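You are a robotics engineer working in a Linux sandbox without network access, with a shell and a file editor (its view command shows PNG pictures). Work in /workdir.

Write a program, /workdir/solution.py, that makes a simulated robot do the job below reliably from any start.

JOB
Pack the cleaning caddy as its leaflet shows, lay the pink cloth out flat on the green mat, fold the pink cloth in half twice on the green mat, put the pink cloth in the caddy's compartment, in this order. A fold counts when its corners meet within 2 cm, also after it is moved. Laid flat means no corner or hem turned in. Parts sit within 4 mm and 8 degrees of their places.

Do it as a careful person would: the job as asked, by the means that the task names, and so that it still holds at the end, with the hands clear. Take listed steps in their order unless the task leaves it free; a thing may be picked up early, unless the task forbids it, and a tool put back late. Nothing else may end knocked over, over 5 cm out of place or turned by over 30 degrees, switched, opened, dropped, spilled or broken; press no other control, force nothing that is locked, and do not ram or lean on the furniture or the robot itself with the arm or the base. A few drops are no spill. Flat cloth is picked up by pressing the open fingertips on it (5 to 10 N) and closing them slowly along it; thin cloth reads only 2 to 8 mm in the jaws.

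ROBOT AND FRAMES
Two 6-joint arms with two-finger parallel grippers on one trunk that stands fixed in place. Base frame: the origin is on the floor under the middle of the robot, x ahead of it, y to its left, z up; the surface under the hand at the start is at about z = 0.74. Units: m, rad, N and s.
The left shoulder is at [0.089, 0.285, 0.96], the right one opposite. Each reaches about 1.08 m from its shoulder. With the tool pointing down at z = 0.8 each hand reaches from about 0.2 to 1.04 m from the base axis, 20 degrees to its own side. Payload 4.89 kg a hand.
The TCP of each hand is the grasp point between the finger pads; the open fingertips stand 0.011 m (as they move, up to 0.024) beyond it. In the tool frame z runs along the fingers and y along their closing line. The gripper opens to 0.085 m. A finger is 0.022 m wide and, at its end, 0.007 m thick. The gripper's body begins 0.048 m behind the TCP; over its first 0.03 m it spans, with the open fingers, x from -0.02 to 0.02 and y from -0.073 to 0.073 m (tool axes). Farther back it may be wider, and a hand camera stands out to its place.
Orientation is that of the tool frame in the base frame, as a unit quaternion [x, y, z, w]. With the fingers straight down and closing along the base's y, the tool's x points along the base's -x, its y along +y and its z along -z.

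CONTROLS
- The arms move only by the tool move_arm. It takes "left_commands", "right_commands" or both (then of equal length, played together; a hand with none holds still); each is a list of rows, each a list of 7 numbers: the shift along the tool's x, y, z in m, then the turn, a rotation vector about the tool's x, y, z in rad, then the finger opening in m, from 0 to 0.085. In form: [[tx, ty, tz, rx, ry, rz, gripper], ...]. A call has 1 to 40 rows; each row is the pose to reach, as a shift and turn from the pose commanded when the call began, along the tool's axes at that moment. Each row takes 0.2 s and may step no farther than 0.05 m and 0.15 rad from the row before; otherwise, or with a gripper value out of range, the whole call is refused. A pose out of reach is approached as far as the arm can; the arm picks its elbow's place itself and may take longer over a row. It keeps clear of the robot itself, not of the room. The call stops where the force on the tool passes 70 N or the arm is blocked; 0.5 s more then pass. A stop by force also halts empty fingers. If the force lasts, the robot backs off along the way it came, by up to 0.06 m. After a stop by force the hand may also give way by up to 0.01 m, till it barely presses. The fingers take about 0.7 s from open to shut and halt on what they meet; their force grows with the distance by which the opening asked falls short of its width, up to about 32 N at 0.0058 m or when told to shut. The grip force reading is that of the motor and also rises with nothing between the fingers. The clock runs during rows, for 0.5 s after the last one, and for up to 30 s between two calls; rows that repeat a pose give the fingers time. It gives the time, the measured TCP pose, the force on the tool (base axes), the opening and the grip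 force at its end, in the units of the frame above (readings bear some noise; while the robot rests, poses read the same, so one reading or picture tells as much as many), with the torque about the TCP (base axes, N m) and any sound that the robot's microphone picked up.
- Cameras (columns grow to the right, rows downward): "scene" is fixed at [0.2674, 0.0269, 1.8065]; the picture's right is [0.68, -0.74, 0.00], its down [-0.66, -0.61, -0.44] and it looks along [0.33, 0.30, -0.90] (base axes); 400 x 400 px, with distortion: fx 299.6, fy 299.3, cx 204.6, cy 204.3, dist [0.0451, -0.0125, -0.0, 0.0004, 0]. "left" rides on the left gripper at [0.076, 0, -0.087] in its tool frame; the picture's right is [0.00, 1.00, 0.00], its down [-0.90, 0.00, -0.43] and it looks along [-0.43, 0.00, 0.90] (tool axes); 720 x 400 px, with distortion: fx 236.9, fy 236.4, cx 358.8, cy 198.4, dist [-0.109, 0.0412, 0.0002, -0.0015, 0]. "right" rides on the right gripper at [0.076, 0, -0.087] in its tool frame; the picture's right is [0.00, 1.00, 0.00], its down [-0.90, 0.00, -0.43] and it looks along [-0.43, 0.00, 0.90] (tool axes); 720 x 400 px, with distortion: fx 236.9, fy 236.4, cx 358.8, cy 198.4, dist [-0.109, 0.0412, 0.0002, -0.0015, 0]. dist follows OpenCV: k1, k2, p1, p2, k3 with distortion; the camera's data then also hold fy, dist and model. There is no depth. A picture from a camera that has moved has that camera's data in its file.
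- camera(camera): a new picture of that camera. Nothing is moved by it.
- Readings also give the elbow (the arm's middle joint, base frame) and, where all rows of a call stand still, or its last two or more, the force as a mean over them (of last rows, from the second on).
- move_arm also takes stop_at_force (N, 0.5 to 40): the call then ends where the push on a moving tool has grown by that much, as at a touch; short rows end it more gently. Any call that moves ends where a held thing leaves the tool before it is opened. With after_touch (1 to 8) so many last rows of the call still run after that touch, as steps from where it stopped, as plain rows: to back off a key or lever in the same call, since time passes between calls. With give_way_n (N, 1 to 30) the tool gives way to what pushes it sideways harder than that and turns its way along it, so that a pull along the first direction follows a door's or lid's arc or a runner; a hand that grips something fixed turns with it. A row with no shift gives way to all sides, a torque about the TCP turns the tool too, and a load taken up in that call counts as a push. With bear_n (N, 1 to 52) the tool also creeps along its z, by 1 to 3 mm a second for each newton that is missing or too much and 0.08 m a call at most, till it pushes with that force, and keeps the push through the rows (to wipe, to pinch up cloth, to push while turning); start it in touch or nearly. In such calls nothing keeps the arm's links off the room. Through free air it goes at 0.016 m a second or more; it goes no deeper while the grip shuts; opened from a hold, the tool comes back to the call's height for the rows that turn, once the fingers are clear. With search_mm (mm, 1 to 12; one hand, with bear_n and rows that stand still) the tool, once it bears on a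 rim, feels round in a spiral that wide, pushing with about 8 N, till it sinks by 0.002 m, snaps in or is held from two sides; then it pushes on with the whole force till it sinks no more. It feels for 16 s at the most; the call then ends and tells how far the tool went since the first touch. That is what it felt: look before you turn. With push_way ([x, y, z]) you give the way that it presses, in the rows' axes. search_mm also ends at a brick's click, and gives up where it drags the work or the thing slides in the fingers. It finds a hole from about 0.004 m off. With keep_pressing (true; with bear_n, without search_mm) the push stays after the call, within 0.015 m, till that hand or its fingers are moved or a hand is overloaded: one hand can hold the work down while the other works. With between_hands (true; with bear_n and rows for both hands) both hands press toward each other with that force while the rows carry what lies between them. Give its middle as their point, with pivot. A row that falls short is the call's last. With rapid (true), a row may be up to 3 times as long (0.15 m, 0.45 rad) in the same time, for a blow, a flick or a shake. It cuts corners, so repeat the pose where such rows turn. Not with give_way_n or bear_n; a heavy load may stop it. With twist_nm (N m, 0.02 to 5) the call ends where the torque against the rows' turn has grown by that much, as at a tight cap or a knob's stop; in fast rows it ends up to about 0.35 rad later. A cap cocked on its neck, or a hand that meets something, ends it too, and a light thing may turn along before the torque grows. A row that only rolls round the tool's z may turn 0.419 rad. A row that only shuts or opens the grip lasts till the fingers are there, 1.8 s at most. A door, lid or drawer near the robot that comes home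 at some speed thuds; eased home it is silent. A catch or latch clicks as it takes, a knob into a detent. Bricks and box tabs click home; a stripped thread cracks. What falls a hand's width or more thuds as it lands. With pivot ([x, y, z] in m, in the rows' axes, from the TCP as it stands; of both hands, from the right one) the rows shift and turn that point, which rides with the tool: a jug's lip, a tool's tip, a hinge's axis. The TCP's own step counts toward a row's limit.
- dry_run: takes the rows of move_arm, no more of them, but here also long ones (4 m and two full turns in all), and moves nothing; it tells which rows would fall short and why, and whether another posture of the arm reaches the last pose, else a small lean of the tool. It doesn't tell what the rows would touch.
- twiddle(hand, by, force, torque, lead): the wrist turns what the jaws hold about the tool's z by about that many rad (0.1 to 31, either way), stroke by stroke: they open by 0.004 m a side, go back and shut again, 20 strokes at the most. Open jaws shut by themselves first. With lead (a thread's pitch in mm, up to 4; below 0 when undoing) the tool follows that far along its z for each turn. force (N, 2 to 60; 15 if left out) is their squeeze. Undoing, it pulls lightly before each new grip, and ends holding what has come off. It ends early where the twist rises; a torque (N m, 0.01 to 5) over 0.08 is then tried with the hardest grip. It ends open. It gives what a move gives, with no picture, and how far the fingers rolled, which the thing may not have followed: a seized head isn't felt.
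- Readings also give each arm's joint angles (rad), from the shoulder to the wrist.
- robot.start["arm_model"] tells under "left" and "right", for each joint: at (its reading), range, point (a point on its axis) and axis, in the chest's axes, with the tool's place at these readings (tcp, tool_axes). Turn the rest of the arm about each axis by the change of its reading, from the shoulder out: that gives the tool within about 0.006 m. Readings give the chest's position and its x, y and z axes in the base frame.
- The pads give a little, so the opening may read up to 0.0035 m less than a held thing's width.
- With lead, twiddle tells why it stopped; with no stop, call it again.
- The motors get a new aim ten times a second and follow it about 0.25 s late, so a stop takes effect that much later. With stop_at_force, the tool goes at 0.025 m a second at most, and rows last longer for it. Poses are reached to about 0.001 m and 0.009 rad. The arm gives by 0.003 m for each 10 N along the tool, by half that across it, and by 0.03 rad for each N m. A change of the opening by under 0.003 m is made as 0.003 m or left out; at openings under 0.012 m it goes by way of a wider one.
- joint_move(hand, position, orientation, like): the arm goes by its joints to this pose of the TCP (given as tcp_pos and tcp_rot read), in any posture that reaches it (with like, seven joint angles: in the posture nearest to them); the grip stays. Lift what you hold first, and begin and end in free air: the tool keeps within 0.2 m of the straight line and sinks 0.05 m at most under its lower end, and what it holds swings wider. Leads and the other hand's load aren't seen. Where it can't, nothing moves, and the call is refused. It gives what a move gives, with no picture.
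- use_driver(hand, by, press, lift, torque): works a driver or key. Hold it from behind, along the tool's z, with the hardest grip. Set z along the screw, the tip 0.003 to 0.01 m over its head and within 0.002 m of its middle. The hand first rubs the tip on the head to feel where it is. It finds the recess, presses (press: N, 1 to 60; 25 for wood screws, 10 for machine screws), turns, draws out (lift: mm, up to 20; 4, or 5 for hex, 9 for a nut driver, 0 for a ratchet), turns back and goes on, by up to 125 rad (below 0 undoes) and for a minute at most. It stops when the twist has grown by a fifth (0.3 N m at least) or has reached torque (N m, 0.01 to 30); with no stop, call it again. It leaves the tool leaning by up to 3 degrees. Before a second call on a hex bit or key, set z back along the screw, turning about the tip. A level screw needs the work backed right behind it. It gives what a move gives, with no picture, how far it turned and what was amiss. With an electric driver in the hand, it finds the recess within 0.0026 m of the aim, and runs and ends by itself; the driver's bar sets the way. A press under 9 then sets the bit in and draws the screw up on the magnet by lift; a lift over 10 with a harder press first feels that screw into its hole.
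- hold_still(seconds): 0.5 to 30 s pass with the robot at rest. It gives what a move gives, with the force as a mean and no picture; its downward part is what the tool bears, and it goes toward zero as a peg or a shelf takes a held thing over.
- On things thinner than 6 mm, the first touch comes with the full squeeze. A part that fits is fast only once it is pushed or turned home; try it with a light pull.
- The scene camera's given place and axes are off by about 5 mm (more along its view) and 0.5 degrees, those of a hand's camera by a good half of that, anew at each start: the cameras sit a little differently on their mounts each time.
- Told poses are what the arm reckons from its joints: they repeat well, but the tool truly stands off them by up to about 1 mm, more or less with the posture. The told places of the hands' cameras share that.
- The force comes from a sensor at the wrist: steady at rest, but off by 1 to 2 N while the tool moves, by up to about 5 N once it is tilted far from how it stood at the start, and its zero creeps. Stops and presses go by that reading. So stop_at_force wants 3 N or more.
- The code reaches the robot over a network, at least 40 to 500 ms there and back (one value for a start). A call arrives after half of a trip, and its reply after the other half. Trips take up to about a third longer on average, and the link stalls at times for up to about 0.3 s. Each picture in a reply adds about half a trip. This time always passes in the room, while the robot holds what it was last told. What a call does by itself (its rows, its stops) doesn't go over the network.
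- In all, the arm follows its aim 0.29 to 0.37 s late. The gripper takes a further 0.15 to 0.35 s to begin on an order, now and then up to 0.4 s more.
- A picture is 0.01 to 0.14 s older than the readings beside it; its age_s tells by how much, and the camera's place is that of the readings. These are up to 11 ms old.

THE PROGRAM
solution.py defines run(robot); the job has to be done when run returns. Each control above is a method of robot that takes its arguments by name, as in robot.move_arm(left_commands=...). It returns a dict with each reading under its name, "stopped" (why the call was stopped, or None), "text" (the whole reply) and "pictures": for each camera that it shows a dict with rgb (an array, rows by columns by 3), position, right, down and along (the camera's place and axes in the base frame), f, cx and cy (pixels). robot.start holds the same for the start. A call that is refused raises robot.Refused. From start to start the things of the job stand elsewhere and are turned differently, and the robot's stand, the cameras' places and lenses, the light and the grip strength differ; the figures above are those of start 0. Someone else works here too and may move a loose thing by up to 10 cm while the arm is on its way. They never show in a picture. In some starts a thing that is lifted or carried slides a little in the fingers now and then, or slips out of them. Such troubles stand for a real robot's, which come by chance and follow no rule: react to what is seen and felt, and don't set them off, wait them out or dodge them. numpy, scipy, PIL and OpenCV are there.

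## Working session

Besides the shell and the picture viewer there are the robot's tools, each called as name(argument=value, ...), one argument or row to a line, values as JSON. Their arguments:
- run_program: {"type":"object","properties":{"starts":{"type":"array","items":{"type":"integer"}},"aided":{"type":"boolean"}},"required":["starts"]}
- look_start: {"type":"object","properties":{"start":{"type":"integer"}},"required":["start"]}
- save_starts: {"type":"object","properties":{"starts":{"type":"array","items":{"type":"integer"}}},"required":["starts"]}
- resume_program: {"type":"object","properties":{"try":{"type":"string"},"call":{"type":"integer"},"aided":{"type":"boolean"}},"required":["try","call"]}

Start 0 reads:
clock: 0.0
left_tcp_pos: [0.5218, 0.3835, 1.0638]
left_tcp_rot: [0.0, 1.0, 0.0, 0.002]
left_contact_force: [0.0, 0.0, 0.0]
left_moment: [0.0, 0.0, 0.0]
left_grip_width: 0.0852
left_gripper_force: 0.0
left_joint angles: [-0.215, -0.098, 0.0, 1.868, 1.773, 1.569, -0.215]
left_elbow: [0.0211, 0.404, 1.3829]
right_tcp_pos: [0.5606, -0.0115, 1.0177]
right_tcp_rot: [0.0, 1.0, 0.0, 0.0]
right_contact_force: [0.0, 0.0, 0.0]
right_moment: [0.0, 0.0, 0.0]
right_grip_width: 0.0852
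right_gripper_force: 0.0
right_joint angles: [0.476, 0.367, 0.0, 1.456, 1.822, 1.571, 0.475]
right_elbow: [0.1921, -0.3441, 1.3572]
chest position: [0.0001, -0.0, 0.9601]
chest axes: [[1.0, 0.0, 0.0], [0.0, 1.0, 0.0], [0.0, 0.0, 1.0]]
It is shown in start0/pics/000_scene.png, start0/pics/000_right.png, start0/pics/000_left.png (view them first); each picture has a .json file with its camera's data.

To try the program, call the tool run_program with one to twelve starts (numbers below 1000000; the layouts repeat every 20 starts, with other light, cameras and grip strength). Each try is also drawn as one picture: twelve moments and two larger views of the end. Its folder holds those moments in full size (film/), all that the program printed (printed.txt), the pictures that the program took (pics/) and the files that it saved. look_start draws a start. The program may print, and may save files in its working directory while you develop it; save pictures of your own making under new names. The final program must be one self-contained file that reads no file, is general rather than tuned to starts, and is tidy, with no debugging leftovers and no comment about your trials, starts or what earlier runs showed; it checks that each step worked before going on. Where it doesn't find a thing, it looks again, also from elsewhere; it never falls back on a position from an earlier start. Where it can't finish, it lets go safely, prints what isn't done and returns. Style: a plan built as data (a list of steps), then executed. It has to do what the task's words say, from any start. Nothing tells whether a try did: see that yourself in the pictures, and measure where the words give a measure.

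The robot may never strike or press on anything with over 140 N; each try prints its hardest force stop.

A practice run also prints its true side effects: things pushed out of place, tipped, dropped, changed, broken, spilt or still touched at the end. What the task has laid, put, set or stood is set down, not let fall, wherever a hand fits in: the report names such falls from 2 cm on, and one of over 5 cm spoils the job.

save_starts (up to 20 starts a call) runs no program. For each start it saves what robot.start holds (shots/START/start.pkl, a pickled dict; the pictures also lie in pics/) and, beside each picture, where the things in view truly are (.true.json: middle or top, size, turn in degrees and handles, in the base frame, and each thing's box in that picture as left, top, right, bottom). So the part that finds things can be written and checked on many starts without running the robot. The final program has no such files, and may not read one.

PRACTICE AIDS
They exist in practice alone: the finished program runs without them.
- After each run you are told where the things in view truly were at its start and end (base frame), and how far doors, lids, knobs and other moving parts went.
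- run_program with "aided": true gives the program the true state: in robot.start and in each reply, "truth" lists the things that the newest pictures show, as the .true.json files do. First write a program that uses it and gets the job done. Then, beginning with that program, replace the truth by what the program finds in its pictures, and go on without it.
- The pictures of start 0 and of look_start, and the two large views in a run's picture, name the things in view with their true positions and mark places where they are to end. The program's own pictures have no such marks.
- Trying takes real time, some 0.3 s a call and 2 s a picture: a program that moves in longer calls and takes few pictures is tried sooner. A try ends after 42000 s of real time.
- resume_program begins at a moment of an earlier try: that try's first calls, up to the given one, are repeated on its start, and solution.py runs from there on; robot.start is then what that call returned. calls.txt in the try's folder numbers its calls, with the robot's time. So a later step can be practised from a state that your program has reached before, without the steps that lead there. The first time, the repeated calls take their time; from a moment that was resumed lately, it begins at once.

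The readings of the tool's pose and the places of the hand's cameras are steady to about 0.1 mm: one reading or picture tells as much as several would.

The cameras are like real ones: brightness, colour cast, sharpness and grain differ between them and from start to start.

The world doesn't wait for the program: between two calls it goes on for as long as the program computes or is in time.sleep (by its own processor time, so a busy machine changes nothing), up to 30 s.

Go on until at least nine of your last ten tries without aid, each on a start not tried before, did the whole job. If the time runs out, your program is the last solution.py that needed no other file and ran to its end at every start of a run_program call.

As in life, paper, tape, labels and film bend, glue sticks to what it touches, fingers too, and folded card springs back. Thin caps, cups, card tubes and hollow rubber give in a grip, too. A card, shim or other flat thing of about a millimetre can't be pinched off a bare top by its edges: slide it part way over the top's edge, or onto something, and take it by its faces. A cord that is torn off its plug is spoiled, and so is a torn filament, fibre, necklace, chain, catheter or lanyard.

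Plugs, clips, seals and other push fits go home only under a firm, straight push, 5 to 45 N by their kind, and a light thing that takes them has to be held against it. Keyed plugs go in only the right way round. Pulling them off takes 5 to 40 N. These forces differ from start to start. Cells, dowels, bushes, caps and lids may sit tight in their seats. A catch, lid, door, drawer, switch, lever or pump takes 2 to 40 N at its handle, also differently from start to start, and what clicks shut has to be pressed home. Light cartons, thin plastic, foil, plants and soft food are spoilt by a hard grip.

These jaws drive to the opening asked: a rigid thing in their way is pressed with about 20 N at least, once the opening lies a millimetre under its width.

```bash
cd /workdir; ls -laR . | head -50; cat start0/pics/*.json; nproc; free -g; python3 -V; python3 -c "import cv2, scipy, numpy; print(cv2.__version__, scipy.__version__, numpy.__version__)"
```

```text
.:
total 16
drwxr-xr-x  4 agent agent 4096 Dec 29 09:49 .
drwxr-xr-x 22 root  root  4096 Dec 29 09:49 ..
drwxr-xr-x  2 agent agent 4096 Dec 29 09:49 pics
drwxr-xr-x  3 agent agent 4096 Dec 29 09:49 start0

./pics:
total 8
drwxr-xr-x 2 agent agent 4096 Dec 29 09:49 .
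drwxr-xr-x 4 agent agent 4096 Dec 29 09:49 ..

./start0:
total 12
drwxr-xr-x 3 agent agent 4096 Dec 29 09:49 .
drwxr-xr-x 4 agent agent 4096 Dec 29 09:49 ..
drwxr-xr-x 2 agent agent 4096 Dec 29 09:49 pics

./start0/pics:
total 1088
drwxr-xr-x 2 agent agent   4096 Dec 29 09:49 .
drwxr-xr-x 3 agent agent   4096 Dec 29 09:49 ..
-rw-r--r-- 1 agent agent    275 Jan  1  1970 000_left.json
-rw-r--r-- 1 agent agent 369556 Jan  1  1970 000_left.png
-rw-r--r-- 1 agent agent    274 Jan  1  1970 000_right.json
-rw-r--r-- 1 agent agent 447976 Jan  1  1970 000_right.png
-rw-r--r-- 1 agent agent    273 Jan  1  1970 000_scene.json
-rw-r--r-- 1 agent agent 266613 Jan  1  1970 000_scene.png
{"position": [0.4457, 0.3827, 1.1507], "right": [-0.0014, 1.0, -0.0011], "down": [0.9016, 0.0018, 0.4326], "along": [0.4326, -0.0004, -0.9016], "f": 236.9, "cx": 358.8, "cy": 198.4, "fy": 236.4, "dist": [-0.109, 0.0412, 0.0002, -0.0015, 0], "model": "radial", "age_s": 0.089}{"position": [0.485, -0.0117, 1.1053], "right": [-0.0013, 1.0, -0.0004], "down": [0.9026, 0.0013, 0.4305], "along": [0.4305, 0.0002, -0.9026], "f": 236.9, "cx": 358.8, "cy": 198.4, "fy": 236.4, "dist": [-0.109, 0.0412, 0.0002, -0.0015, 0], "model": "radial", "age_s": 0.077}{"position": [0.2674, 0.0269, 1.8065], "right": [0.677, -0.7359, 0.0], "down": [-0.6595, -0.6067, -0.4437], "along": [0.3265, 0.3004, -0.8962], "f": 299.6, "cx": 204.6, "cy": 204.3, "fy": 299.3, "dist": [0.0451, -0.0125, -0.0, 0.0004, 0], "model": "radial", "age_s": 0.085}2
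               total        used        free      shared  buff/cache   available
Mem:               3           0           3           0           0           3
Swap:              0           0           0
Python 3.13.15
4.12.0 1.16.1 2.3.5
```

View /workdir/start0/pics/000_scene.png

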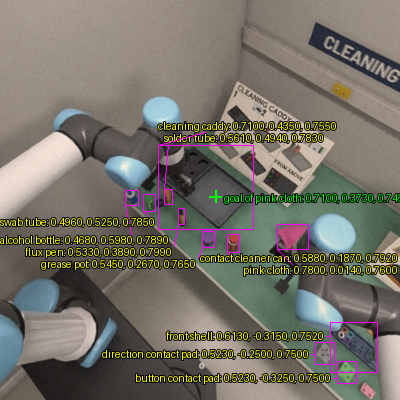

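View /workdir/start0/pics/000_right.png

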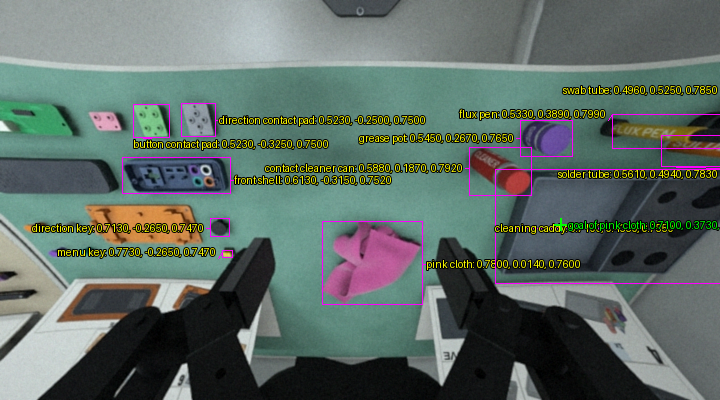

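View /workdir/start0/pics/000_left.png

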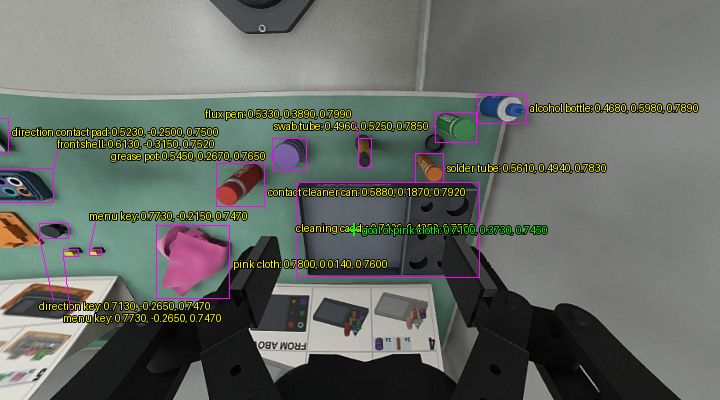

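save_starts(
  starts=[0,1,2,3,4,5,6,7,8,9,10,11,12,13,14,15,16,17,18,19],
)

```text
shots/0: start.pkl, pics/000_scene.true.json, pics/000_right.true.json, pics/000_left.true.json
shots/1: start.pkl, pics/000_scene.true.json, pics/000_right.true.json, pics/000_left.true.json
shots/2: start.pkl, pics/000_scene.true.json, pics/000_right.true.json, pics/000_left.true.json
shots/3: start.pkl, pics/000_scene.true.json, pics/000_right.true.json, pics/000_left.true.json
shots/4: start.pkl, pics/000_scene.true.json, pics/000_right.true.json, pics/000_left.true.json
shots/5: start.pkl, pics/000_scene.true.json, pics/000_right.true.json, pics/000_left.true.json
shots/6: start.pkl, pics/000_scene.true.json, pics/000_right.true.json, pics/000_left.true.json
shots/7: start.pkl, pics/000_scene.true.json, pics/000_right.true.json, pics/000_left.true.json
shots/8: start.pkl, pics/000_scene.true.json, pics/000_right.true.json, pics/000_left.true.json
shots/9: start.pkl, pics/000_scene.true.json, pics/000_right.true.json, pics/000_left.true.json
shots/10: start.pkl, pics/000_scene.true.json, pics/000_right.true.json, pics/000_left.true.json
shots/11: start.pkl, pics/000_scene.true.json, pics/000_right.true.json, pics/000_left.true.json
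shots/12: start.pkl, pics/000_scene.true.json, pics/000_right.true.json, pics/000_left.true.json
shots/13: start.pkl, pics/000_scene.true.json, pics/000_right.true.json, pics/000_left.true.json
shots/14: start.pkl, pics/000_scene.true.json, pics/000_right.true.json, pics/000_left.true.json
shots/15: start.pkl, pics/000_scene.true.json, pics/000_right.true.json, pics/000_left.true.json
shots/16: start.pkl, pics/000_scene.true.json, pics/000_right.true.json, pics/000_left.true.json
shots/17: start.pkl, pics/000_scene.true.json, pics/000_right.true.json, pics/000_left.true.json
shots/18: start.pkl, pics/000_scene.true.json, pics/000_right.true.json, pics/000_left.true.json
shots/19: start.pkl, pics/000_scene.true.json, pics/000_right.true.json, pics/000_left.true.json
```

look_start(
  start=1,
)

```text
clock: 0.0
left_tcp_pos: [0.4572, 0.443, 1.0764]
left_tcp_rot: [0.0, 1.0, 0.0, 0.0]
left_contact_force: [0.0, 0.0, 0.0]
left_moment: [0.0, 0.0, 0.0]
left_grip_width: 0.0853
left_gripper_force: 0.2
left_joint angles: [-0.401, -0.272, 0.0, 1.972, 1.7, 1.571, -0.401]
left_elbow: [-0.0421, 0.3689, 1.369]
right_tcp_pos: [0.5504, -0.1082, 1.0749]
right_tcp_rot: [0.0, 1.0, 0.0, 0.0]
right_contact_force: [0.0, 0.0, 0.0]
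right_moment: [0.0, 0.0, 0.0]
right_grip_width: 0.0853
right_gripper_force: 0.1
right_joint angles: [0.333, 0.185, 0.0, 1.541, 1.726, 1.571, 0.333]
right_elbow: [0.132, -0.3882, 1.3779]
chest position: [-0.0, -0.0, 0.96]
chest axes: [[1.0, 0.0, 0.0], [0.0, 1.0, 0.0], [0.0, 0.0, 1.0]]
pictures: runs/002_start1/pics/000_scene.png, runs/002_start1/pics/000_right.png, runs/002_start1/pics/000_left.png
```

```bash
cd /workdir; ls -la shots/0 shots/0/pics; cat shots/0/pics/000_scene.true.json; echo; cat shots/0/pics/000_left.true.json; python3 -c "
import pickle
d=pickle.load(open('shots/0/start.pkl','rb'))
for k,v in d.items():
    if k=='pictures':
        for c,p in v.items(): print(c,{a:(b.shape if a=='rgb' else b) for a,b in p.items()})
    else: print(k,':',v)
"
```

```text
shots/0:
total 2176
drwxr-xr-x  3 agent agent    4096 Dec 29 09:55 .
drwxr-xr-x 22 agent agent    4096 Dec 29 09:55 ..
drwxr-xr-x  2 agent agent    4096 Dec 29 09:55 pics
-rw-r--r--  1 agent agent 2213003 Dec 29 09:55 start.pkl

shots/0/pics:
total 1080
drwxr-xr-x 2 agent agent   4096 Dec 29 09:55 .
drwxr-xr-x 3 agent agent   4096 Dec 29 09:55 ..
-rw-r--r-- 1 agent agent    275 Jan  1  1970 000_left.json
-rw-r--r-- 1 agent agent 359046 Jan  1  1970 000_left.png
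-rw-r--r-- 1 agent agent   2674 Jan  1  1970 000_left.true.json
-rw-r--r-- 1 agent agent    274 Jan  1  1970 000_right.json
-rw-r--r-- 1 agent agent 452114 Jan  1  1970 000_right.png
-rw-r--r-- 1 agent agent   2653 Jan  1  1970 000_right.true.json
-rw-r--r-- 1 agent agent    273 Jan  1  1970 000_scene.json
-rw-r--r-- 1 agent agent 256784 Jan  1  1970 000_scene.png
-rw-r--r-- 1 agent agent   2625 Jan  1  1970 000_scene.true.json
{"time_s": 0.0, "things": [{"name": "alcohol bottle", "centre": [0.468, 0.598, 0.789], "size": [0.034, 0.034, 0.098], "yaw": -179.0, "tilt": 0, "foot_top_z": [0.74, 0.838], "box": [125, 190, 138, 205]}, {"name": "contact cleaner can", "centre": [0.588, 0.187, 0.792], "size": [0.038, 0.038, 0.104], "yaw": 20.0, "tilt": 0, "foot_top_z": [0.74, 0.844], "box": [227, 234, 239, 252]}, {"name": "swab tube", "centre": [0.496, 0.525, 0.785], "size": [0.032, 0.032, 0.09], "yaw": 4.0, "tilt": 0, "foot_top_z": [0.74, 0.83], "box": [143, 194, 155, 211]}, {"name": "flux pen", "centre": [0.533, 0.389, 0.799], "size": [0.017, 0.017, 0.118], "yaw": -90.0, "tilt": 0, "foot_top_z": [0.74, 0.858], "box": [178, 208, 184, 224]}, {"name": "grease pot", "centre": [0.545, 0.267, 0.765], "size": [0.044, 0.044, 0.05], "yaw": 113.0, "tilt": 0, "foot_top_z": [0.74, 0.79], "box": [202, 231, 214, 247]}, {"name": "solder tube", "centre": [0.561, 0.494, 0.783], "size": [0.023, 0.023, 0.086], "yaw": -114.0, "tilt": 0, "foot_top_z": [0.74, 0.826], "box": [164, 189, 172, 204]}, {"name": "pink cloth", "centre": [0.78, 0.014, 0.76], "corners": [[0.706, -0.011, 0.755], [0.876, -0.089, 0.741], [0.892, -0.041, 0.764], [0.747, 0.102, 0.746]], "top_z": 0.809, "own_corners": [[0.758, -0.008, 0.741], [0.719, 0.051, 0.759], [0.707, 0.01, 0.761], [0.876, -0.089, 0.741]], "lies_open": 0.24, "box":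 [277, 224, 308, 249]}, {"name": "caddy's compartment", "top": [0.71, 0.373, 0.745], "size": [0.198, 0.198], "yaw": 90.0}, {"name": "direction contact pad", "centre": [0.523, -0.25, 0.75], "size": [0.038, 0.046, 0.004], "yaw": -90.0, "tilt": 0, "foot_top_z": [0.748, 0.752], "box": [315, 342, 334, 364]}, {"name": "cleaning caddy", "centre": [0.71, 0.435, 0.755], "size": [0.33, 0.206, 0.03], "yaw": -90.0, "tilt": 0, "foot_top_z": [0.74, 0.77], "box": [158, 145, 253, 229]}, {"name": "menu key", "centre": [0.773, -0.215, 0.747], "size": [0.015, 0.01, 0.014], "yaw": -90.0, "tilt": 0, "foot_top_z": [0.74, 0.754]}, {"name": "direction key", "centre": [0.713, -0.265, 0.747], "size": [0.03, 0.03, 0.015], "yaw": -90.0, "tilt": 0, "foot_top_z": [0.74, 0.755]}, {"name": "front shell", "centre": [0.613, -0.315, 0.752], "size": [0.168, 0.058, 0.023], "yaw": -90.0, "tilt": 0, "foot_top_z": [0.74, 0.763], "box": [330, 322, 377, 372]}, {"name": "button contact pad", "centre": [0.523, -0.325, 0.75], "size": [0.038, 0.046, 0.004], "yaw": -90.0, "tilt": 0, "foot_top_z": [0.748, 0.752], "box": [337, 361, 356, 383]}, {"name": "menu key", "centre": [0.773, -0.265, 0.747], "size": [0.015, 0.01, 0.014], "yaw": -90.0, "tilt": 0, "foot_top_z": [0.74, 0.754]}]}
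{"time_s": 0.0, "things": [{"name": "alcohol bottle", "centre": [0.468, 0.598, 0.789], "size": [0.034, 0.034, 0.098], "yaw": -179.0, "tilt": 0, "foot_top_z": [0.74, 0.838], "box": [477, 95, 526, 123]}, {"name": "contact cleaner can", "centre": [0.588, 0.187, 0.792], "size": [0.038, 0.038, 0.104], "yaw": 20.0, "tilt": 0, "foot_top_z": [0.74, 0.844], "box": [216, 163, 264, 206]}, {"name": "swab tube", "centre": [0.496, 0.525, 0.785], "size": [0.032, 0.032, 0.09], "yaw": 4.0, "tilt": 0, "foot_top_z": [0.74, 0.83], "box": [435, 112, 476, 142]}, {"name": "flux pen", "centre": [0.533, 0.389, 0.799], "size": [0.017, 0.017, 0.118], "yaw": -90.0, "tilt": 0, "foot_top_z": [0.74, 0.858], "box": [358, 138, 371, 167]}, {"name": "grease pot", "centre": [0.545, 0.267, 0.765], "size": [0.044, 0.044, 0.05], "yaw": 113.0, "tilt": 0, "foot_top_z": [0.74, 0.79], "box": [272, 138, 306, 170]}, {"name": "solder tube", "centre": [0.561, 0.494, 0.783], "size": [0.023, 0.023, 0.086], "yaw": -114.0, "tilt": 0, "foot_top_z": [0.74, 0.826], "box": [415, 153, 443, 182]}, {"name": "pink cloth", "centre": [0.78, 0.014, 0.76], "corners": [[0.706, -0.011, 0.755], [0.876, -0.089, 0.741], [0.892, -0.041, 0.764], [0.747, 0.102, 0.746]], "top_z": 0.809, "own_corners": [[0.758, -0.008, 0.741], [0.719, 0.051, 0.759], [0.707, 0.01, 0.761], [0.876, -0.089, 0.741]], "lies_open": 0.24, "box": [156, 225, 229, 298]}, {"name": "caddy's compartment", "top": [0.71, 0.373, 0.745], "size": [0.198, 0.198], "yaw": 90.0}, {"name": "direction contact pad", "centre": [0.523, -0.25, 0.75], "size": [0.038, 0.046, 0.004], "yaw": -90.0, "tilt": 0, "foot_top_z": [0.748, 0.752], "box": [-61, 118, 8, 152]}, {"name": "cleaning caddy", "centre": [0.71, 0.435, 0.755], "size": [0.33, 0.206, 0.03], "yaw": -90.0, "tilt": 0, "foot_top_z":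 [0.74, 0.77], "box": [296, 182, 479, 277]}, {"name": "menu key", "centre": [0.773, -0.215, 0.747], "size": [0.015, 0.01, 0.014], "yaw": -90.0, "tilt": 0, "foot_top_z": [0.74, 0.754], "box": [89, 249, 101, 255]}, {"name": "direction key", "centre": [0.713, -0.265, 0.747], "size": [0.03, 0.03, 0.015], "yaw": -90.0, "tilt": 0, "foot_top_z": [0.74, 0.755], "box": [39, 223, 68, 238]}, {"name": "front shell", "centre": [0.613, -0.315, 0.752], "size": [0.168, 0.058, 0.023], "yaw": -90.0, "tilt": 0, "foot_top_z": [0.74, 0.763], "box": [-66, 168, 53, 202]}, {"name": "button contact pad", "centre": [0.523, -0.325, 0.75], "size": [0.038, 0.046, 0.004], "yaw": -90.0, "tilt": 0, "foot_top_z": [0.748, 0.752]}, {"name": "menu key", "centre": [0.773, -0.265, 0.747], "size": [0.015, 0.01, 0.014], "yaw": -90.0, "tilt": 0, "foot_top_z": [0.74, 0.754], "box": [63, 249, 78, 256]}]}stopped : None
text : clock: 0.0
left_tcp_pos: [0.5218, 0.3835, 1.0638]
left_tcp_rot: [0.0, 1.0, 0.0, 0.002]
left_contact_force: [0.0, 0.0, 0.0]
left_moment: [0.0, 0.0, 0.0]
left_grip_width: 0.0852
left_gripper_force: 0.0
left_joint angles: [-0.215, -0.098, 0.0, 1.868, 1.773, 1.569, -0.215]
left_elbow: [0.0211, 0.404, 1.3829]
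right_tcp_pos: [0.5606, -0.0115, 1.0177]
right_tcp_rot: [0.0, 1.0, 0.0, 0.0]
right_contact_force: [0.0, 0.0, 0.0]
right_moment: [0.0, 0.0, 0.0]
right_grip_width: 0.0852
right_gripper_force: 0.0
right_joint angles: [0.476, 0.367, 0.0, 1.456, 1.822, 1.571, 0.475]
right_elbow: [0.1921, -0.3441, 1.3572]
chest position: [0.0001, -0.0, 0.9601]
chest axes: [[1.0, 0.0, 0.0], [0.0, 1.0, 0.0], [0.0, 0.0, 1.0]]
clock : 0.0
left_tcp_pos : [0.5218, 0.3835, 1.0638]
left_tcp_rot : [0.0, 1.0, 0.0, 0.002]
left_contact_force : [0.0, 0.0, 0.0]
left_moment : [0.0, 0.0, 0.0]
left_grip_width : 0.0852
left_gripper_force : 0.0
left_joint angles : [-0.215, -0.098, 0.0, 1.868, 1.773, 1.569, -0.215]
left_elbow : [0.0211, 0.404, 1.3829]
right_tcp_pos : [0.5606, -0.0115, 1.0177]
right_tcp_rot : [0.0, 1.0, 0.0, 0.0]
right_contact_force : [0.0, 0.0, 0.0]
right_moment : [0.0, 0.0, 0.0]
right_grip_width : 0.0852
right_gripper_force : 0.0
right_joint angles : [0.476, 0.367, 0.0, 1.456, 1.822, 1.571, 0.475]
right_elbow : [0.1921, -0.3441, 1.3572]
chest position : [0.0001, -0.0, 0.9601]
chest axes : [[1.0, 0.0, 0.0], [0.0, 1.0, 0.0], [0.0, 0.0, 1.0]]
scene {'position': array([0.2674, 0.0269, 1.8065]), 'right': array([ 0.677 , -0.7359,  0.    ]), 'down': array([-0.6595, -0.6067, -0.4437]), 'along': array([ 0.3265,  0.3004, -0.8962]), 'f': 299.6, 'cx': 204.6, 'cy': 204.3, 'fy': 299.3, 'dist': array([ 0.0451, -0.0125, -0.    ,  0.0004,  0.    ]), 'model': 'radial', 'age_s': 0.085, 'rgb': (400, 400, 3)}
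right {'position': array([ 0.485 , -0.0117,  1.1053]), 'right': array([-1.3e-03,  1.0e+00, -4.0e-04]), 'down': array([0.9026, 0.0013, 0.4305]), 'along': array([ 4.305e-01,  2.000e-04, -9.026e-01]), 'f': 236.9, 'cx': 358.8, 'cy': 198.4, 'fy': 236.4, 'dist': array([-0.109 ,  0.0412,  0.0002, -0.0015,  0.    ]), 'model': 'radial', 'age_s': 0.077, 'rgb': (400, 720, 3)}
left {'position': array([0.4457, 0.3827, 1.1507]), 'right': array([-0.0014,  1.    , -0.0011]), 'down': array([0.9016, 0.0018, 0.4326]), 'along': array([ 4.326e-01, -4.000e-04, -9.016e-01]), 'f': 236.9, 'cx': 358.8, 'cy': 198.4, 'fy': 236.4, 'dist': array([-0.109 ,  0.0412,  0.0002, -0.0015,  0.    ]), 'model': 'radial', 'age_s': 0.089, 'rgb': (400, 720, 3)}
arm_model : {'left': {'at': [-0.21502, -0.09809, 0.0, 1.86785, 1.77238, 1.56957, -0.21433], 'range': [[-2.96706, 2.96706], [-1.65806, 1.95477], [0.0, 0.0], [0.03491, 2.86234], [-1.15192, 4.76475], [-2.96706, 2.96706], [-3.05433, 3.05433]], 'point': [[0.06, 0.42, 0.0], [0.0894, 0.2852, 0.0], [0.0894, 0.2852, 0.0], [0.0208, 0.4043, 0.423], [0.3962, 0.4863, 0.3455], [0.4233, 0.3622, 0.3455], [0.5213, 0.3835, 0.2458]], 'axis': [[0.0, 0.0, -1.0], [-0.2133, 0.977, 0.0], [0.0, 0.0, 0.0], [-0.2133, 0.977, 0.0], [0.2133, -0.977, 0.0], [0.977, 0.2133, 0.0029], [-0.003, 0.0006, 1.0]], 'slides': [False, False, False, False, False, False, False], 'tcp': [0.5218, 0.3834, 0.1038], 'tool_axes': [[-1.0, -0.0007, -0.003], [-0.0007, 1.0, -0.0006], [0.003, -0.0006, -1.0]]}, 'right': {'at': [0.47578, 0.366, 0.0, 1.45491, 1.82143, 1.57097, 0.47543], 'range': [[-2.96706, 2.96706], [-1.65806, 1.95477], [0.0, 0.0], [0.03491, 2.86234], [-1.15192, 4.76475], [-2.96706, 2.96706], [-3.05433, 3.05433]], 'point': [[0.06, -0.42, 0.0], [-0.0032, -0.2973, 0.0], [-0.0032, -0.2973, 0.0], [0.192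, -0.3441, 0.3968], [0.5296, -0.1702, 0.2998], [0.4715, -0.0573, 0.2998], [0.5604, -0.0115, 0.1998]], 'axis': [[0.0, 0.0, 1.0], [-0.458, 0.8889, 0.0], [0.0, 0.0, 0.0], [-0.458, 0.8889, 0.0], [0.458, -0.8889, 0.0], [-0.8889, -0.458, -0.0005], [0.0005, 0.0, -1.0]], 'slides': [False, False, False, False, False, False, False], 'tcp': [0.5605, -0.0115, 0.0578], 'tool_axes': [[-1.0, -0.0003, -0.0005], [-0.0003, 1.0, 0.0], [0.0005, 0.0, -1.0]]}}
```

View /workdir/runs/002_start1/pics/000_scene.png

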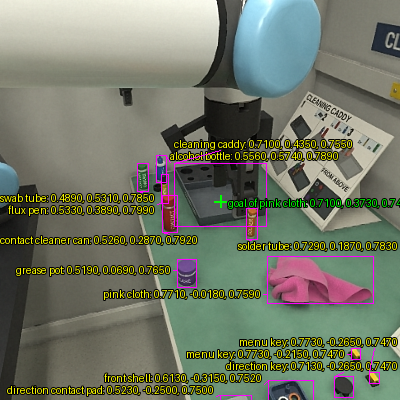

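View /workdir/runs/002_start1/pics/000_left.png

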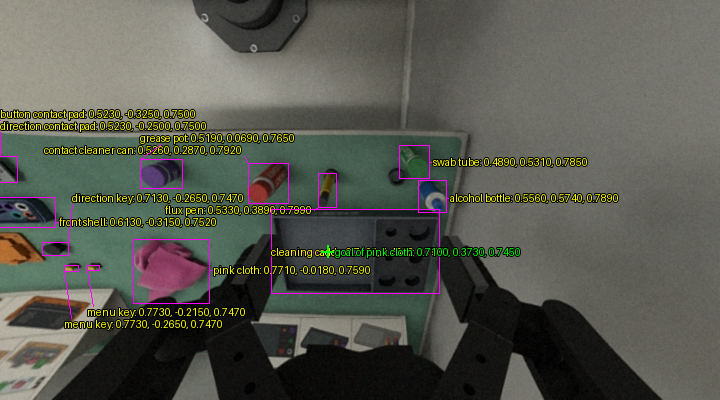

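```bash
cd /workdir; python3 -c "
import json,pickle,numpy as np
for s in range(20):
    T={}
    for c in ['scene','left','right']:
        for t in json.load(open(f'shots/{s}/pics/000_{c}.true.json'))['things']:
            T[t['name']]=t
    d=pickle.load(open(f'shots/{s}/start.pkl','rb'))
    print('==',s,d['left_tcp_pos'],d['right_tcp_pos'],d['chest position'],d['pictures']['scene']['position'],d['pictures']['scene']['f'],d['pictures']['left']['f'],d['pictures']['right']['f'])
    for n,t in T.items():
        if n in('menu key','direction key','button contact pad','direction contact pad'): continue
        if n=='pink cloth': print('  ',n,t['centre'],t['top_z'],t['own_corners'],t['lies_open'])
        else: print('  ',n,t.get('centre',t.get('top')),t['size'],t['yaw'],t.get('tilt'))
" > /tmp/all.txt; head -70 /tmp/all.txt; grep -E "==|cleaning caddy|pink" /tmp/all.txt
```

```text
== 0 [0.5218, 0.3835, 1.0638] [0.5606, -0.0115, 1.0177] [0.0001, -0.0, 0.9601] [0.2674 0.0269 1.8065] 299.6 236.9 236.9
   alcohol bottle [0.468, 0.598, 0.789] [0.034, 0.034, 0.098] -179.0 0
   contact cleaner can [0.588, 0.187, 0.792] [0.038, 0.038, 0.104] 20.0 0
   swab tube [0.496, 0.525, 0.785] [0.032, 0.032, 0.09] 4.0 0
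   flux pen [0.533, 0.389, 0.799] [0.017, 0.017, 0.118] -90.0 0
   grease pot [0.545, 0.267, 0.765] [0.044, 0.044, 0.05] 113.0 0
   solder tube [0.561, 0.494, 0.783] [0.023, 0.023, 0.086] -114.0 0
   pink cloth [0.78, 0.014, 0.76] 0.809 [[0.758, -0.008, 0.741], [0.719, 0.051, 0.759], [0.707, 0.01, 0.761], [0.876, -0.089, 0.741]] 0.24
   caddy's compartment [0.71, 0.373, 0.745] [0.198, 0.198] 90.0 None
   cleaning caddy [0.71, 0.435, 0.755] [0.33, 0.206, 0.03] -90.0 0
   front shell [0.613, -0.315, 0.752] [0.168, 0.058, 0.023] -90.0 0
== 1 [0.4572, 0.443, 1.0764] [0.5504, -0.1082, 1.0749] [-0.0, -0.0, 0.96] [ 0.3785 -0.56    1.367 ] 373.1 236.9 236.9
   alcohol bottle [0.556, 0.574, 0.789] [0.034, 0.034, 0.098] -53.0 0
   contact cleaner can [0.526, 0.287, 0.792] [0.038, 0.038, 0.104] 127.0 0
   swab tube [0.489, 0.531, 0.785] [0.032, 0.032, 0.09] -112.0 0
   flux pen [0.533, 0.389, 0.799] [0.017, 0.017, 0.118] -90.0 0
   grease pot [0.519, 0.069, 0.765] [0.044, 0.044, 0.05] -143.0 0
   solder tube [0.729, 0.187, 0.783] [0.023, 0.023, 0.086] 54.0 0
   pink cloth [0.771, -0.018, 0.759] 0.794 [[0.732, -0.047, 0.741], [0.704, 0.018, 0.761], [0.694, -0.006, 0.764], [0.894, -0.104, 0.754]] 0.24
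   green mat [0.798, -0.012, 0.74] [1.295, 0.69] 90.0 None
   caddy's compartment [0.71, 0.373, 0.745] [0.198, 0.198] 90.0 None
   front shell [0.613, -0.315, 0.752] [0.168, 0.058, 0.023] -90.0 0
   cleaning caddy [0.71, 0.435, 0.755] [0.33, 0.206, 0.03] -90.0 0
== 2 [0.6175, 0.4845, 1.0074] [0.6235, -0.0207, 0.9963] [-0.0001, -0.0001, 0.9603] [0.4785 0.1321 1.7986] 389.9 236.9 236.9
   alcohol bottle [0.548, 0.44, 0.789] [0.034, 0.034, 0.098] -34.0 0
   contact cleaner can [0.542, 0.143, 0.792] [0.038, 0.038, 0.104] -163.0 0
   swab tube [0.501, 0.555, 0.785] [0.032, 0.032, 0.09] -142.0 0
   flux pen [0.533, 0.389, 0.799] [0.017, 0.017, 0.118] -90.0 0
   grease pot [0.53, 0.285, 0.765] [0.044, 0.044, 0.05] -97.0 0
   solder tube [0.477, 0.499, 0.783] [0.023, 0.023, 0.086] 143.0 0
   pink cloth [0.769, 0.061, 0.759] 0.79 [[0.75, 0.043, 0.741], [0.699, 0.087, 0.757], [0.684, 0.059, 0.756], [0.891, -0.023, 0.742]] 0.24
   green mat [0.798, -0.012, 0.74] [1.295, 0.69] 90.0 None
   caddy's compartment [0.71, 0.373, 0.745] [0.198, 0.198] 90.0 None
   cleaning caddy [0.71, 0.435, 0.755] [0.33, 0.206, 0.03] -90.0 0
   front shell [0.613, -0.315, 0.752] [0.168, 0.058, 0.023] -90.0 0
== 3 [0.4872, 0.4225, 1.0739] [0.6247, -0.162, 1.0756] [-0.0, 0.0001, 0.96] [ 0.1774 -0.5846  1.3957] 368.1 236.9 236.9
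   alcohol bottle [0.509, 0.174, 0.789] [0.034, 0.034, 0.098] -70.0 0
   contact cleaner can [0.55, 0.06, 0.792] [0.038, 0.038, 0.104] -107.0 0
   swab tube [0.492, 0.515, 0.785] [0.032, 0.032, 0.09] 155.0 0
   flux pen [0.483, 0.339, 0.799] [0.017, 0.017, 0.118] -90.0 0
   grease pot [0.446, 0.113, 0.765] [0.044, 0.044, 0.05] -7.0 0
   solder tube [0.448, 0.266, 0.783] [0.023, 0.023, 0.086] -85.0 0
   pink cloth [0.635, -0.038, 0.762] 0.802 [[0.591, -0.067, 0.741], [0.586, 0.031, 0.758], [0.577, 0.021, 0.761], [0.727, -0.13, 0.741]] 0.23
   green mat [0.748, -0.062, 0.74] [1.295, 0.69] 90.0 None
   caddy's compartment [0.66, 0.323, 0.745] [0.198, 0.198] 90.0 None
   cleaning caddy [0.66, 0.385, 0.755] [0.33, 0.206, 0.03] -90.0 0
   front shell [0.563, -0.365, 0.752] [0.168, 0.058, 0.023] -90.0 0
== 4 [0.5642, 0.5235, 1.0329] [0.5601, -0.0089, 1.0638] [0.0, 0.0001, 0.96] [0.4315 0.1872 1.8129] 314.2 236.9 236.9
   alcohol bottle [0.559, 0.608, 0.789] [0.034, 0.034, 0.098] 175.0 0
   contact cleaner can [0.557, 0.214, 0.792] [0.038, 0.038, 0.104] 102.0 0
   swab tube [0.552, 0.507, 0.785] [0.032, 0.032, 0.09] -143.0 0
   flux pen [0.533, 0.439, 0.799] [0.017, 0.017, 0.118] -90.0 0
   grease pot [0.47, 0.279, 0.765] [0.044, 0.044, 0.05] -25.0 0
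   solder tube [0.494, 0.394, 0.783] [0.023, 0.023, 0.086] 7.0 0
   pink cloth [0.723, 0.134, 0.76] 0.799 [[0.692, 0.104, 0.741], [0.652, 0.162, 0.764], [0.644, 0.14, 0.766], [0.844, 0.056, 0.741]] 0.24
   green mat [0.798, 0.038, 0.74] [1.295, 0.69] 90.0 None
   caddy's compartment [0.71, 0.423, 0.745] [0.198, 0.198] 90.0 None
   cleaning caddy [0.71, 0.485, 0.755] [0.33, 0.206, 0.03] -90.0 0
   front shell [0.613, -0.265, 0.752] [0.168, 0.058, 0.023] -90.0 0
== 5 [0.4149, 0.4962, 1.0882] [0.5601, 0.0124, 1.077] [0.0002, -0.0001, 0.96] [0.5438 0.2933 1.811 ] 377.0 236.9 236.9
   alcohol bottle [0.596, 0.582, 0.789] [0.034, 0.034, 0.098] -135.0 0
   contact cleaner can [0.659, 0.295, 0.792] [0.038, 0.038, 0.104] 60.0 0
   swab tube [0.63, 0.692, 0.785] [0.032, 0.032, 0.09] -57.0 0
   flux pen [0.633, 0.489, 0.799] [0.017, 0.017, 0.118] -90.0 0
   grease pot [0.62, 0.424, 0.765] [0.044, 0.044, 0.05] 30.0 0
   solder tube [0.588, 0.354, 0.783] [0.023, 0.023, 0.086] 53.0 0
   pink cloth [0.833, 0.085, 0.76] 0.807 [[0.816, 0.044, 0.741], [0.757, 0.123, 0.751], [0.798, 0.139, 0.789], [0.967, 0.054, 0.741]] 0.23
   green mat [0.898, 0.088, 0.74] [1.295, 0.69] 90.0 None
   caddy's compartment [0.81, 0.473, 0.745] [0.198, 0.198] 90.0 None
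   front shell [0.713, -0.215, 0.752] [0.168, 0.058, 0.023] -90.0 0
== 0 [0.5218, 0.3835, 1.0638] [0.5606, -0.0115, 1.0177] [0.0001, -0.0, 0.9601] [0.2674 0.0269 1.8065] 299.6 236.9 236.9
   pink cloth [0.78, 0.014, 0.76] 0.809 [[0.758, -0.008, 0.741], [0.719, 0.051, 0.759], [0.707, 0.01, 0.761], [0.876, -0.089, 0.741]] 0.24
   cleaning caddy [0.71, 0.435, 0.755] [0.33, 0.206, 0.03] -90.0 0
== 1 [0.4572, 0.443, 1.0764] [0.5504, -0.1082, 1.0749] [-0.0, -0.0, 0.96] [ 0.3785 -0.56    1.367 ] 373.1 236.9 236.9
   pink cloth [0.771, -0.018, 0.759] 0.794 [[0.732, -0.047, 0.741], [0.704, 0.018, 0.761], [0.694, -0.006, 0.764], [0.894, -0.104, 0.754]] 0.24
   cleaning caddy [0.71, 0.435, 0.755] [0.33, 0.206, 0.03] -90.0 0
== 2 [0.6175, 0.4845, 1.0074] [0.6235, -0.0207, 0.9963] [-0.0001, -0.0001, 0.9603] [0.4785 0.1321 1.7986] 389.9 236.9 236.9
   pink cloth [0.769, 0.061, 0.759] 0.79 [[0.75, 0.043, 0.741], [0.699, 0.087, 0.757], [0.684, 0.059, 0.756], [0.891, -0.023, 0.742]] 0.24
   cleaning caddy [0.71, 0.435, 0.755] [0.33, 0.206, 0.03] -90.0 0
== 3 [0.4872, 0.4225, 1.0739] [0.6247, -0.162, 1.0756] [-0.0, 0.0001, 0.96] [ 0.1774 -0.5846  1.3957] 368.1 236.9 236.9
   pink cloth [0.635, -0.038, 0.762] 0.802 [[0.591, -0.067, 0.741], [0.586, 0.031, 0.758], [0.577, 0.021, 0.761], [0.727, -0.13, 0.741]] 0.23
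   cleaning caddy [0.66, 0.385, 0.755] [0.33, 0.206, 0.03] -90.0 0
== 4 [0.5642, 0.5235, 1.0329] [0.5601, -0.0089, 1.0638] [0.0, 0.0001, 0.96] [0.4315 0.1872 1.8129] 314.2 236.9 236.9
   pink cloth [0.723, 0.134, 0.76] 0.799 [[0.692, 0.104, 0.741], [0.652, 0.162, 0.764], [0.644, 0.14, 0.766], [0.844, 0.056, 0.741]] 0.24
   cleaning caddy [0.71, 0.485, 0.755] [0.33, 0.206, 0.03] -90.0 0
== 5 [0.4149, 0.4962, 1.0882] [0.5601, 0.0124, 1.077] [0.0002, -0.0001, 0.96] [0.5438 0.2933 1.811 ] 377.0 236.9 236.9
   pink cloth [0.833, 0.085, 0.76] 0.807 [[0.816, 0.044, 0.741], [0.757, 0.123, 0.751], [0.798, 0.139, 0.789], [0.967, 0.054, 0.741]] 0.23
== 6 [0.5062, 0.4713, 1.0508] [0.5598, -0.0359, 1.072] [-0.0, -0.0001, 0.9602] [0.6    0.5568 1.7681] 339.6 236.9 236.9
   pink cloth [0.885, 0.076, 0.759] 0.799 [[0.848, 0.04, 0.741], [0.807, 0.097, 0.768], [0.824, 0.052, 0.787], [1.012, 0.019, 0.742]] 0.23
   cleaning caddy [0.81, 0.485, 0.755] [0.33, 0.206, 0.03] -90.0 0
== 7 [0.5694, 0.5663, 1.0855] [0.5988, -0.0047, 1.0023] [-0.0, -0.0, 0.9599] [ 0.5653 -0.3156  1.6091] 396.1 236.9 236.9
   pink cloth [0.816, 0.102, 0.758] 0.792 [[0.789, 0.066, 0.741], [0.746, 0.118, 0.758], [0.727, 0.102, 0.757], [0.958, 0.046, 0.749]] 0.24
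   cleaning caddy [0.76, 0.485, 0.755] [0.33, 0.206, 0.03] -90.0 0
== 8 [0.5614, 0.4533, 0.9943] [0.6087, -0.0526, 0.9888] [-0.0, 0.0001, 0.9598] [-0.0374 -0.4256  1.733 ] 539.8 236.9 236.9
   pink cloth [0.782, 0.135, 0.761] 0.794 [[0.77, 0.103, 0.741], [0.706, 0.165, 0.767], [0.747, 0.08, 0.788], [0.889, 0.091, 0.743]] 0.22
   cleaning caddy [0.76, 0.485, 0.755] [0.33, 0.206, 0.03] -90.0 0
== 9 [0.421, 0.4556, 1.0433] [0.5573, 0.0612, 1.0215] [0.0002, 0.0001, 0.9599] [ 0.5284 -0.4514  1.3663] 395.6 236.9 236.9
   pink cloth [0.726, 0.088, 0.758] 0.79 [[0.699, 0.069, 0.741], [0.664, 0.127, 0.769], [0.653, 0.105, 0.769], [0.847, 0.0, 0.743]] 0.25
   cleaning caddy [0.66, 0.535, 0.755] [0.33, 0.206, 0.03] -90.0 0
== 10 [0.4986, 0.4126, 0.9941] [0.5441, -0.1334, 0.9914] [0.0001, -0.0001, 0.9601] [ 0.1257 -0.0861  2.1055] 539.8 236.9 236.9
   pink cloth [0.604, -0.081, 0.763] 0.796 [[0.604, -0.112, 0.741], [0.526, -0.074, 0.749], [0.594, -0.144, 0.79], [0.744, -0.073, 0.745]] 0.2
   cleaning caddy [0.61, 0.385, 0.755] [0.33, 0.206, 0.03] -90.0 0
== 11 [0.562, 0.4099, 0.9923] [0.553, -0.0913, 1.013] [0.0001, -0.0001, 0.96] [ 0.0252 -0.1395  1.6643] 331.6 236.9 236.9
   pink cloth [0.699, 0.017, 0.759] 0.803 [[0.676, -0.008, 0.741], [0.634, 0.041, 0.763], [0.62, 0.032, 0.764], [0.797, -0.08, 0.741]] 0.25
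   cleaning caddy [0.71, 0.385, 0.755] [0.33, 0.206, 0.03] -90.0 0
== 12 [0.5002, 0.5366, 1.0751] [0.5602, 0.012, 1.0837] [-0.0, -0.0001, 0.96] [0.128  0.1778 1.7786] 407.0 236.9 236.9
   pink cloth [0.577, 0.136, 0.763] 0.804 [[0.558, 0.098, 0.741], [0.498, 0.178, 0.756], [0.532, 0.124, 0.792], [0.704, 0.09, 0.742]] 0.22
   cleaning caddy [0.61, 0.535, 0.755] [0.33, 0.206, 0.03] -90.0 0
== 13 [0.6125, 0.4372, 1.062] [0.5569, -0.0665, 1.062] [-0.0002, -0.0, 0.9601] [0.3259 0.0975 1.7804] 429.0 236.9 236.9
   pink cloth [0.6, 0.055, 0.758] 0.792 [[0.595, 0.001, 0.741], [0.531, 0.076, 0.758], [0.538, 0.02, 0.767], [0.747, 0.058, 0.743]] 0.24
   cleaning caddy [0.66, 0.435, 0.755] [0.33, 0.206, 0.03] -90.0 0
== 14 [0.4208, 0.4668, 1.0852] [0.5601, 0.0126, 1.0643] [-0.0002, -0.0001, 0.9599] [ 0.1166 -0.2479  1.5694] 328.3 236.9 236.9
   pink cloth [0.66, 0.127, 0.759] 0.813 [[0.642, 0.097, 0.741], [0.584, 0.138, 0.771], [0.593, 0.128, 0.77], [0.778, 0.08, 0.741]] 0.24
   cleaning caddy [0.61, 0.535, 0.755] [0.33, 0.206, 0.03] -90.0 0
== 15 [0.4827, 0.3485, 1.0134] [0.5573, -0.0626, 1.0153] [0.0002, 0.0002, 0.9599] [0.4237 0.2492 1.8352] 364.2 236.9 236.9
   pink cloth [0.74, -0.042, 0.758] 0.789 [[0.708, -0.084, 0.741], [0.679, -0.009, 0.766], [0.704, -0.073, 0.785], [0.832, -0.131, 0.741]] 0.24
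   cleaning caddy [0.71, 0.385, 0.755] [0.33, 0.206, 0.03] -90.0 0
== 16 [0.4484, 0.4655, 1.0074] [0.5604, 0.0159, 1.05] [0.0001, -0.0001, 0.96] [0.4423 0.112  1.7996] 362.0 236.9 236.9
   pink cloth [0.804, 0.134, 0.758] 0.793 [[0.777, 0.094, 0.741], [0.73, 0.143, 0.758], [0.716, 0.134, 0.759], [0.937, 0.07, 0.748]] 0.24
   cleaning caddy [0.76, 0.485, 0.755] [0.33, 0.206, 0.03] -90.0 0
== 17 [0.4355, 0.4785, 1.0224] [0.5588, -0.0412, 1.0086] [0.0, 0.0002, 0.9601] [ 0.1368 -0.2988  1.5503] 379.8 236.9 236.9
   pink cloth [0.628, 0.013, 0.761] 0.802 [[0.616, -0.022, 0.741], [0.543, 0.026, 0.757], [0.552, 0.04, 0.769], [0.78, 0.011, 0.741]] 0.25
   cleaning caddy [0.66, 0.435, 0.755] [0.33, 0.206, 0.03] -90.0 0
== 18 [0.5239, 0.452, 1.0783] [0.5609, -0.0031, 1.0238] [0.0, 0.0001, 0.9599] [0.1781 0.2162 1.7571] 466.3 236.9 236.9
   pink cloth [0.612, 0.047, 0.757] 0.788 [[0.595, 0.021, 0.741], [0.534, 0.067, 0.762], [0.523, 0.062, 0.765], [0.763, 0.0, 0.751]] 0.26
   cleaning caddy [0.61, 0.485, 0.755] [0.33, 0.206, 0.03] -90.0 0
== 19 [0.5434, 0.3711, 1.0693] [0.5486, -0.1156, 1.0053] [-0.0002, 0.0, 0.9601] [ 0.1593 -0.2867  1.6265] 456.7 236.9 236.9
   pink cloth [0.655, -0.044, 0.758] 0.792 [[0.617, -0.074, 0.741], [0.6, 0.005, 0.75], [0.568, -0.04, 0.752], [0.794, -0.105, 0.753]] 0.25
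   cleaning caddy [0.66, 0.385, 0.755] [0.33, 0.206, 0.03] -90.0 0
```

```bash
cd /workdir; mkdir -p my; python3 -c "
import cv2,numpy as np
ims=[cv2.imread(f'shots/{s}/pics/000_scene.png') for s in range(20)]
cv2.imwrite('my/scenes.png',np.vstack([np.hstack(ims[i*5:i*5+5]) for i in range(4)]))
ims=[cv2.imread(f'shots/{s}/pics/000_left.png') for s in range(12)]
cv2.imwrite('my/lefts.png',np.vstack([np.hstack(ims[i*3:i*3+3]) for i in range(4)]))
"
```

```text
(no output)
```

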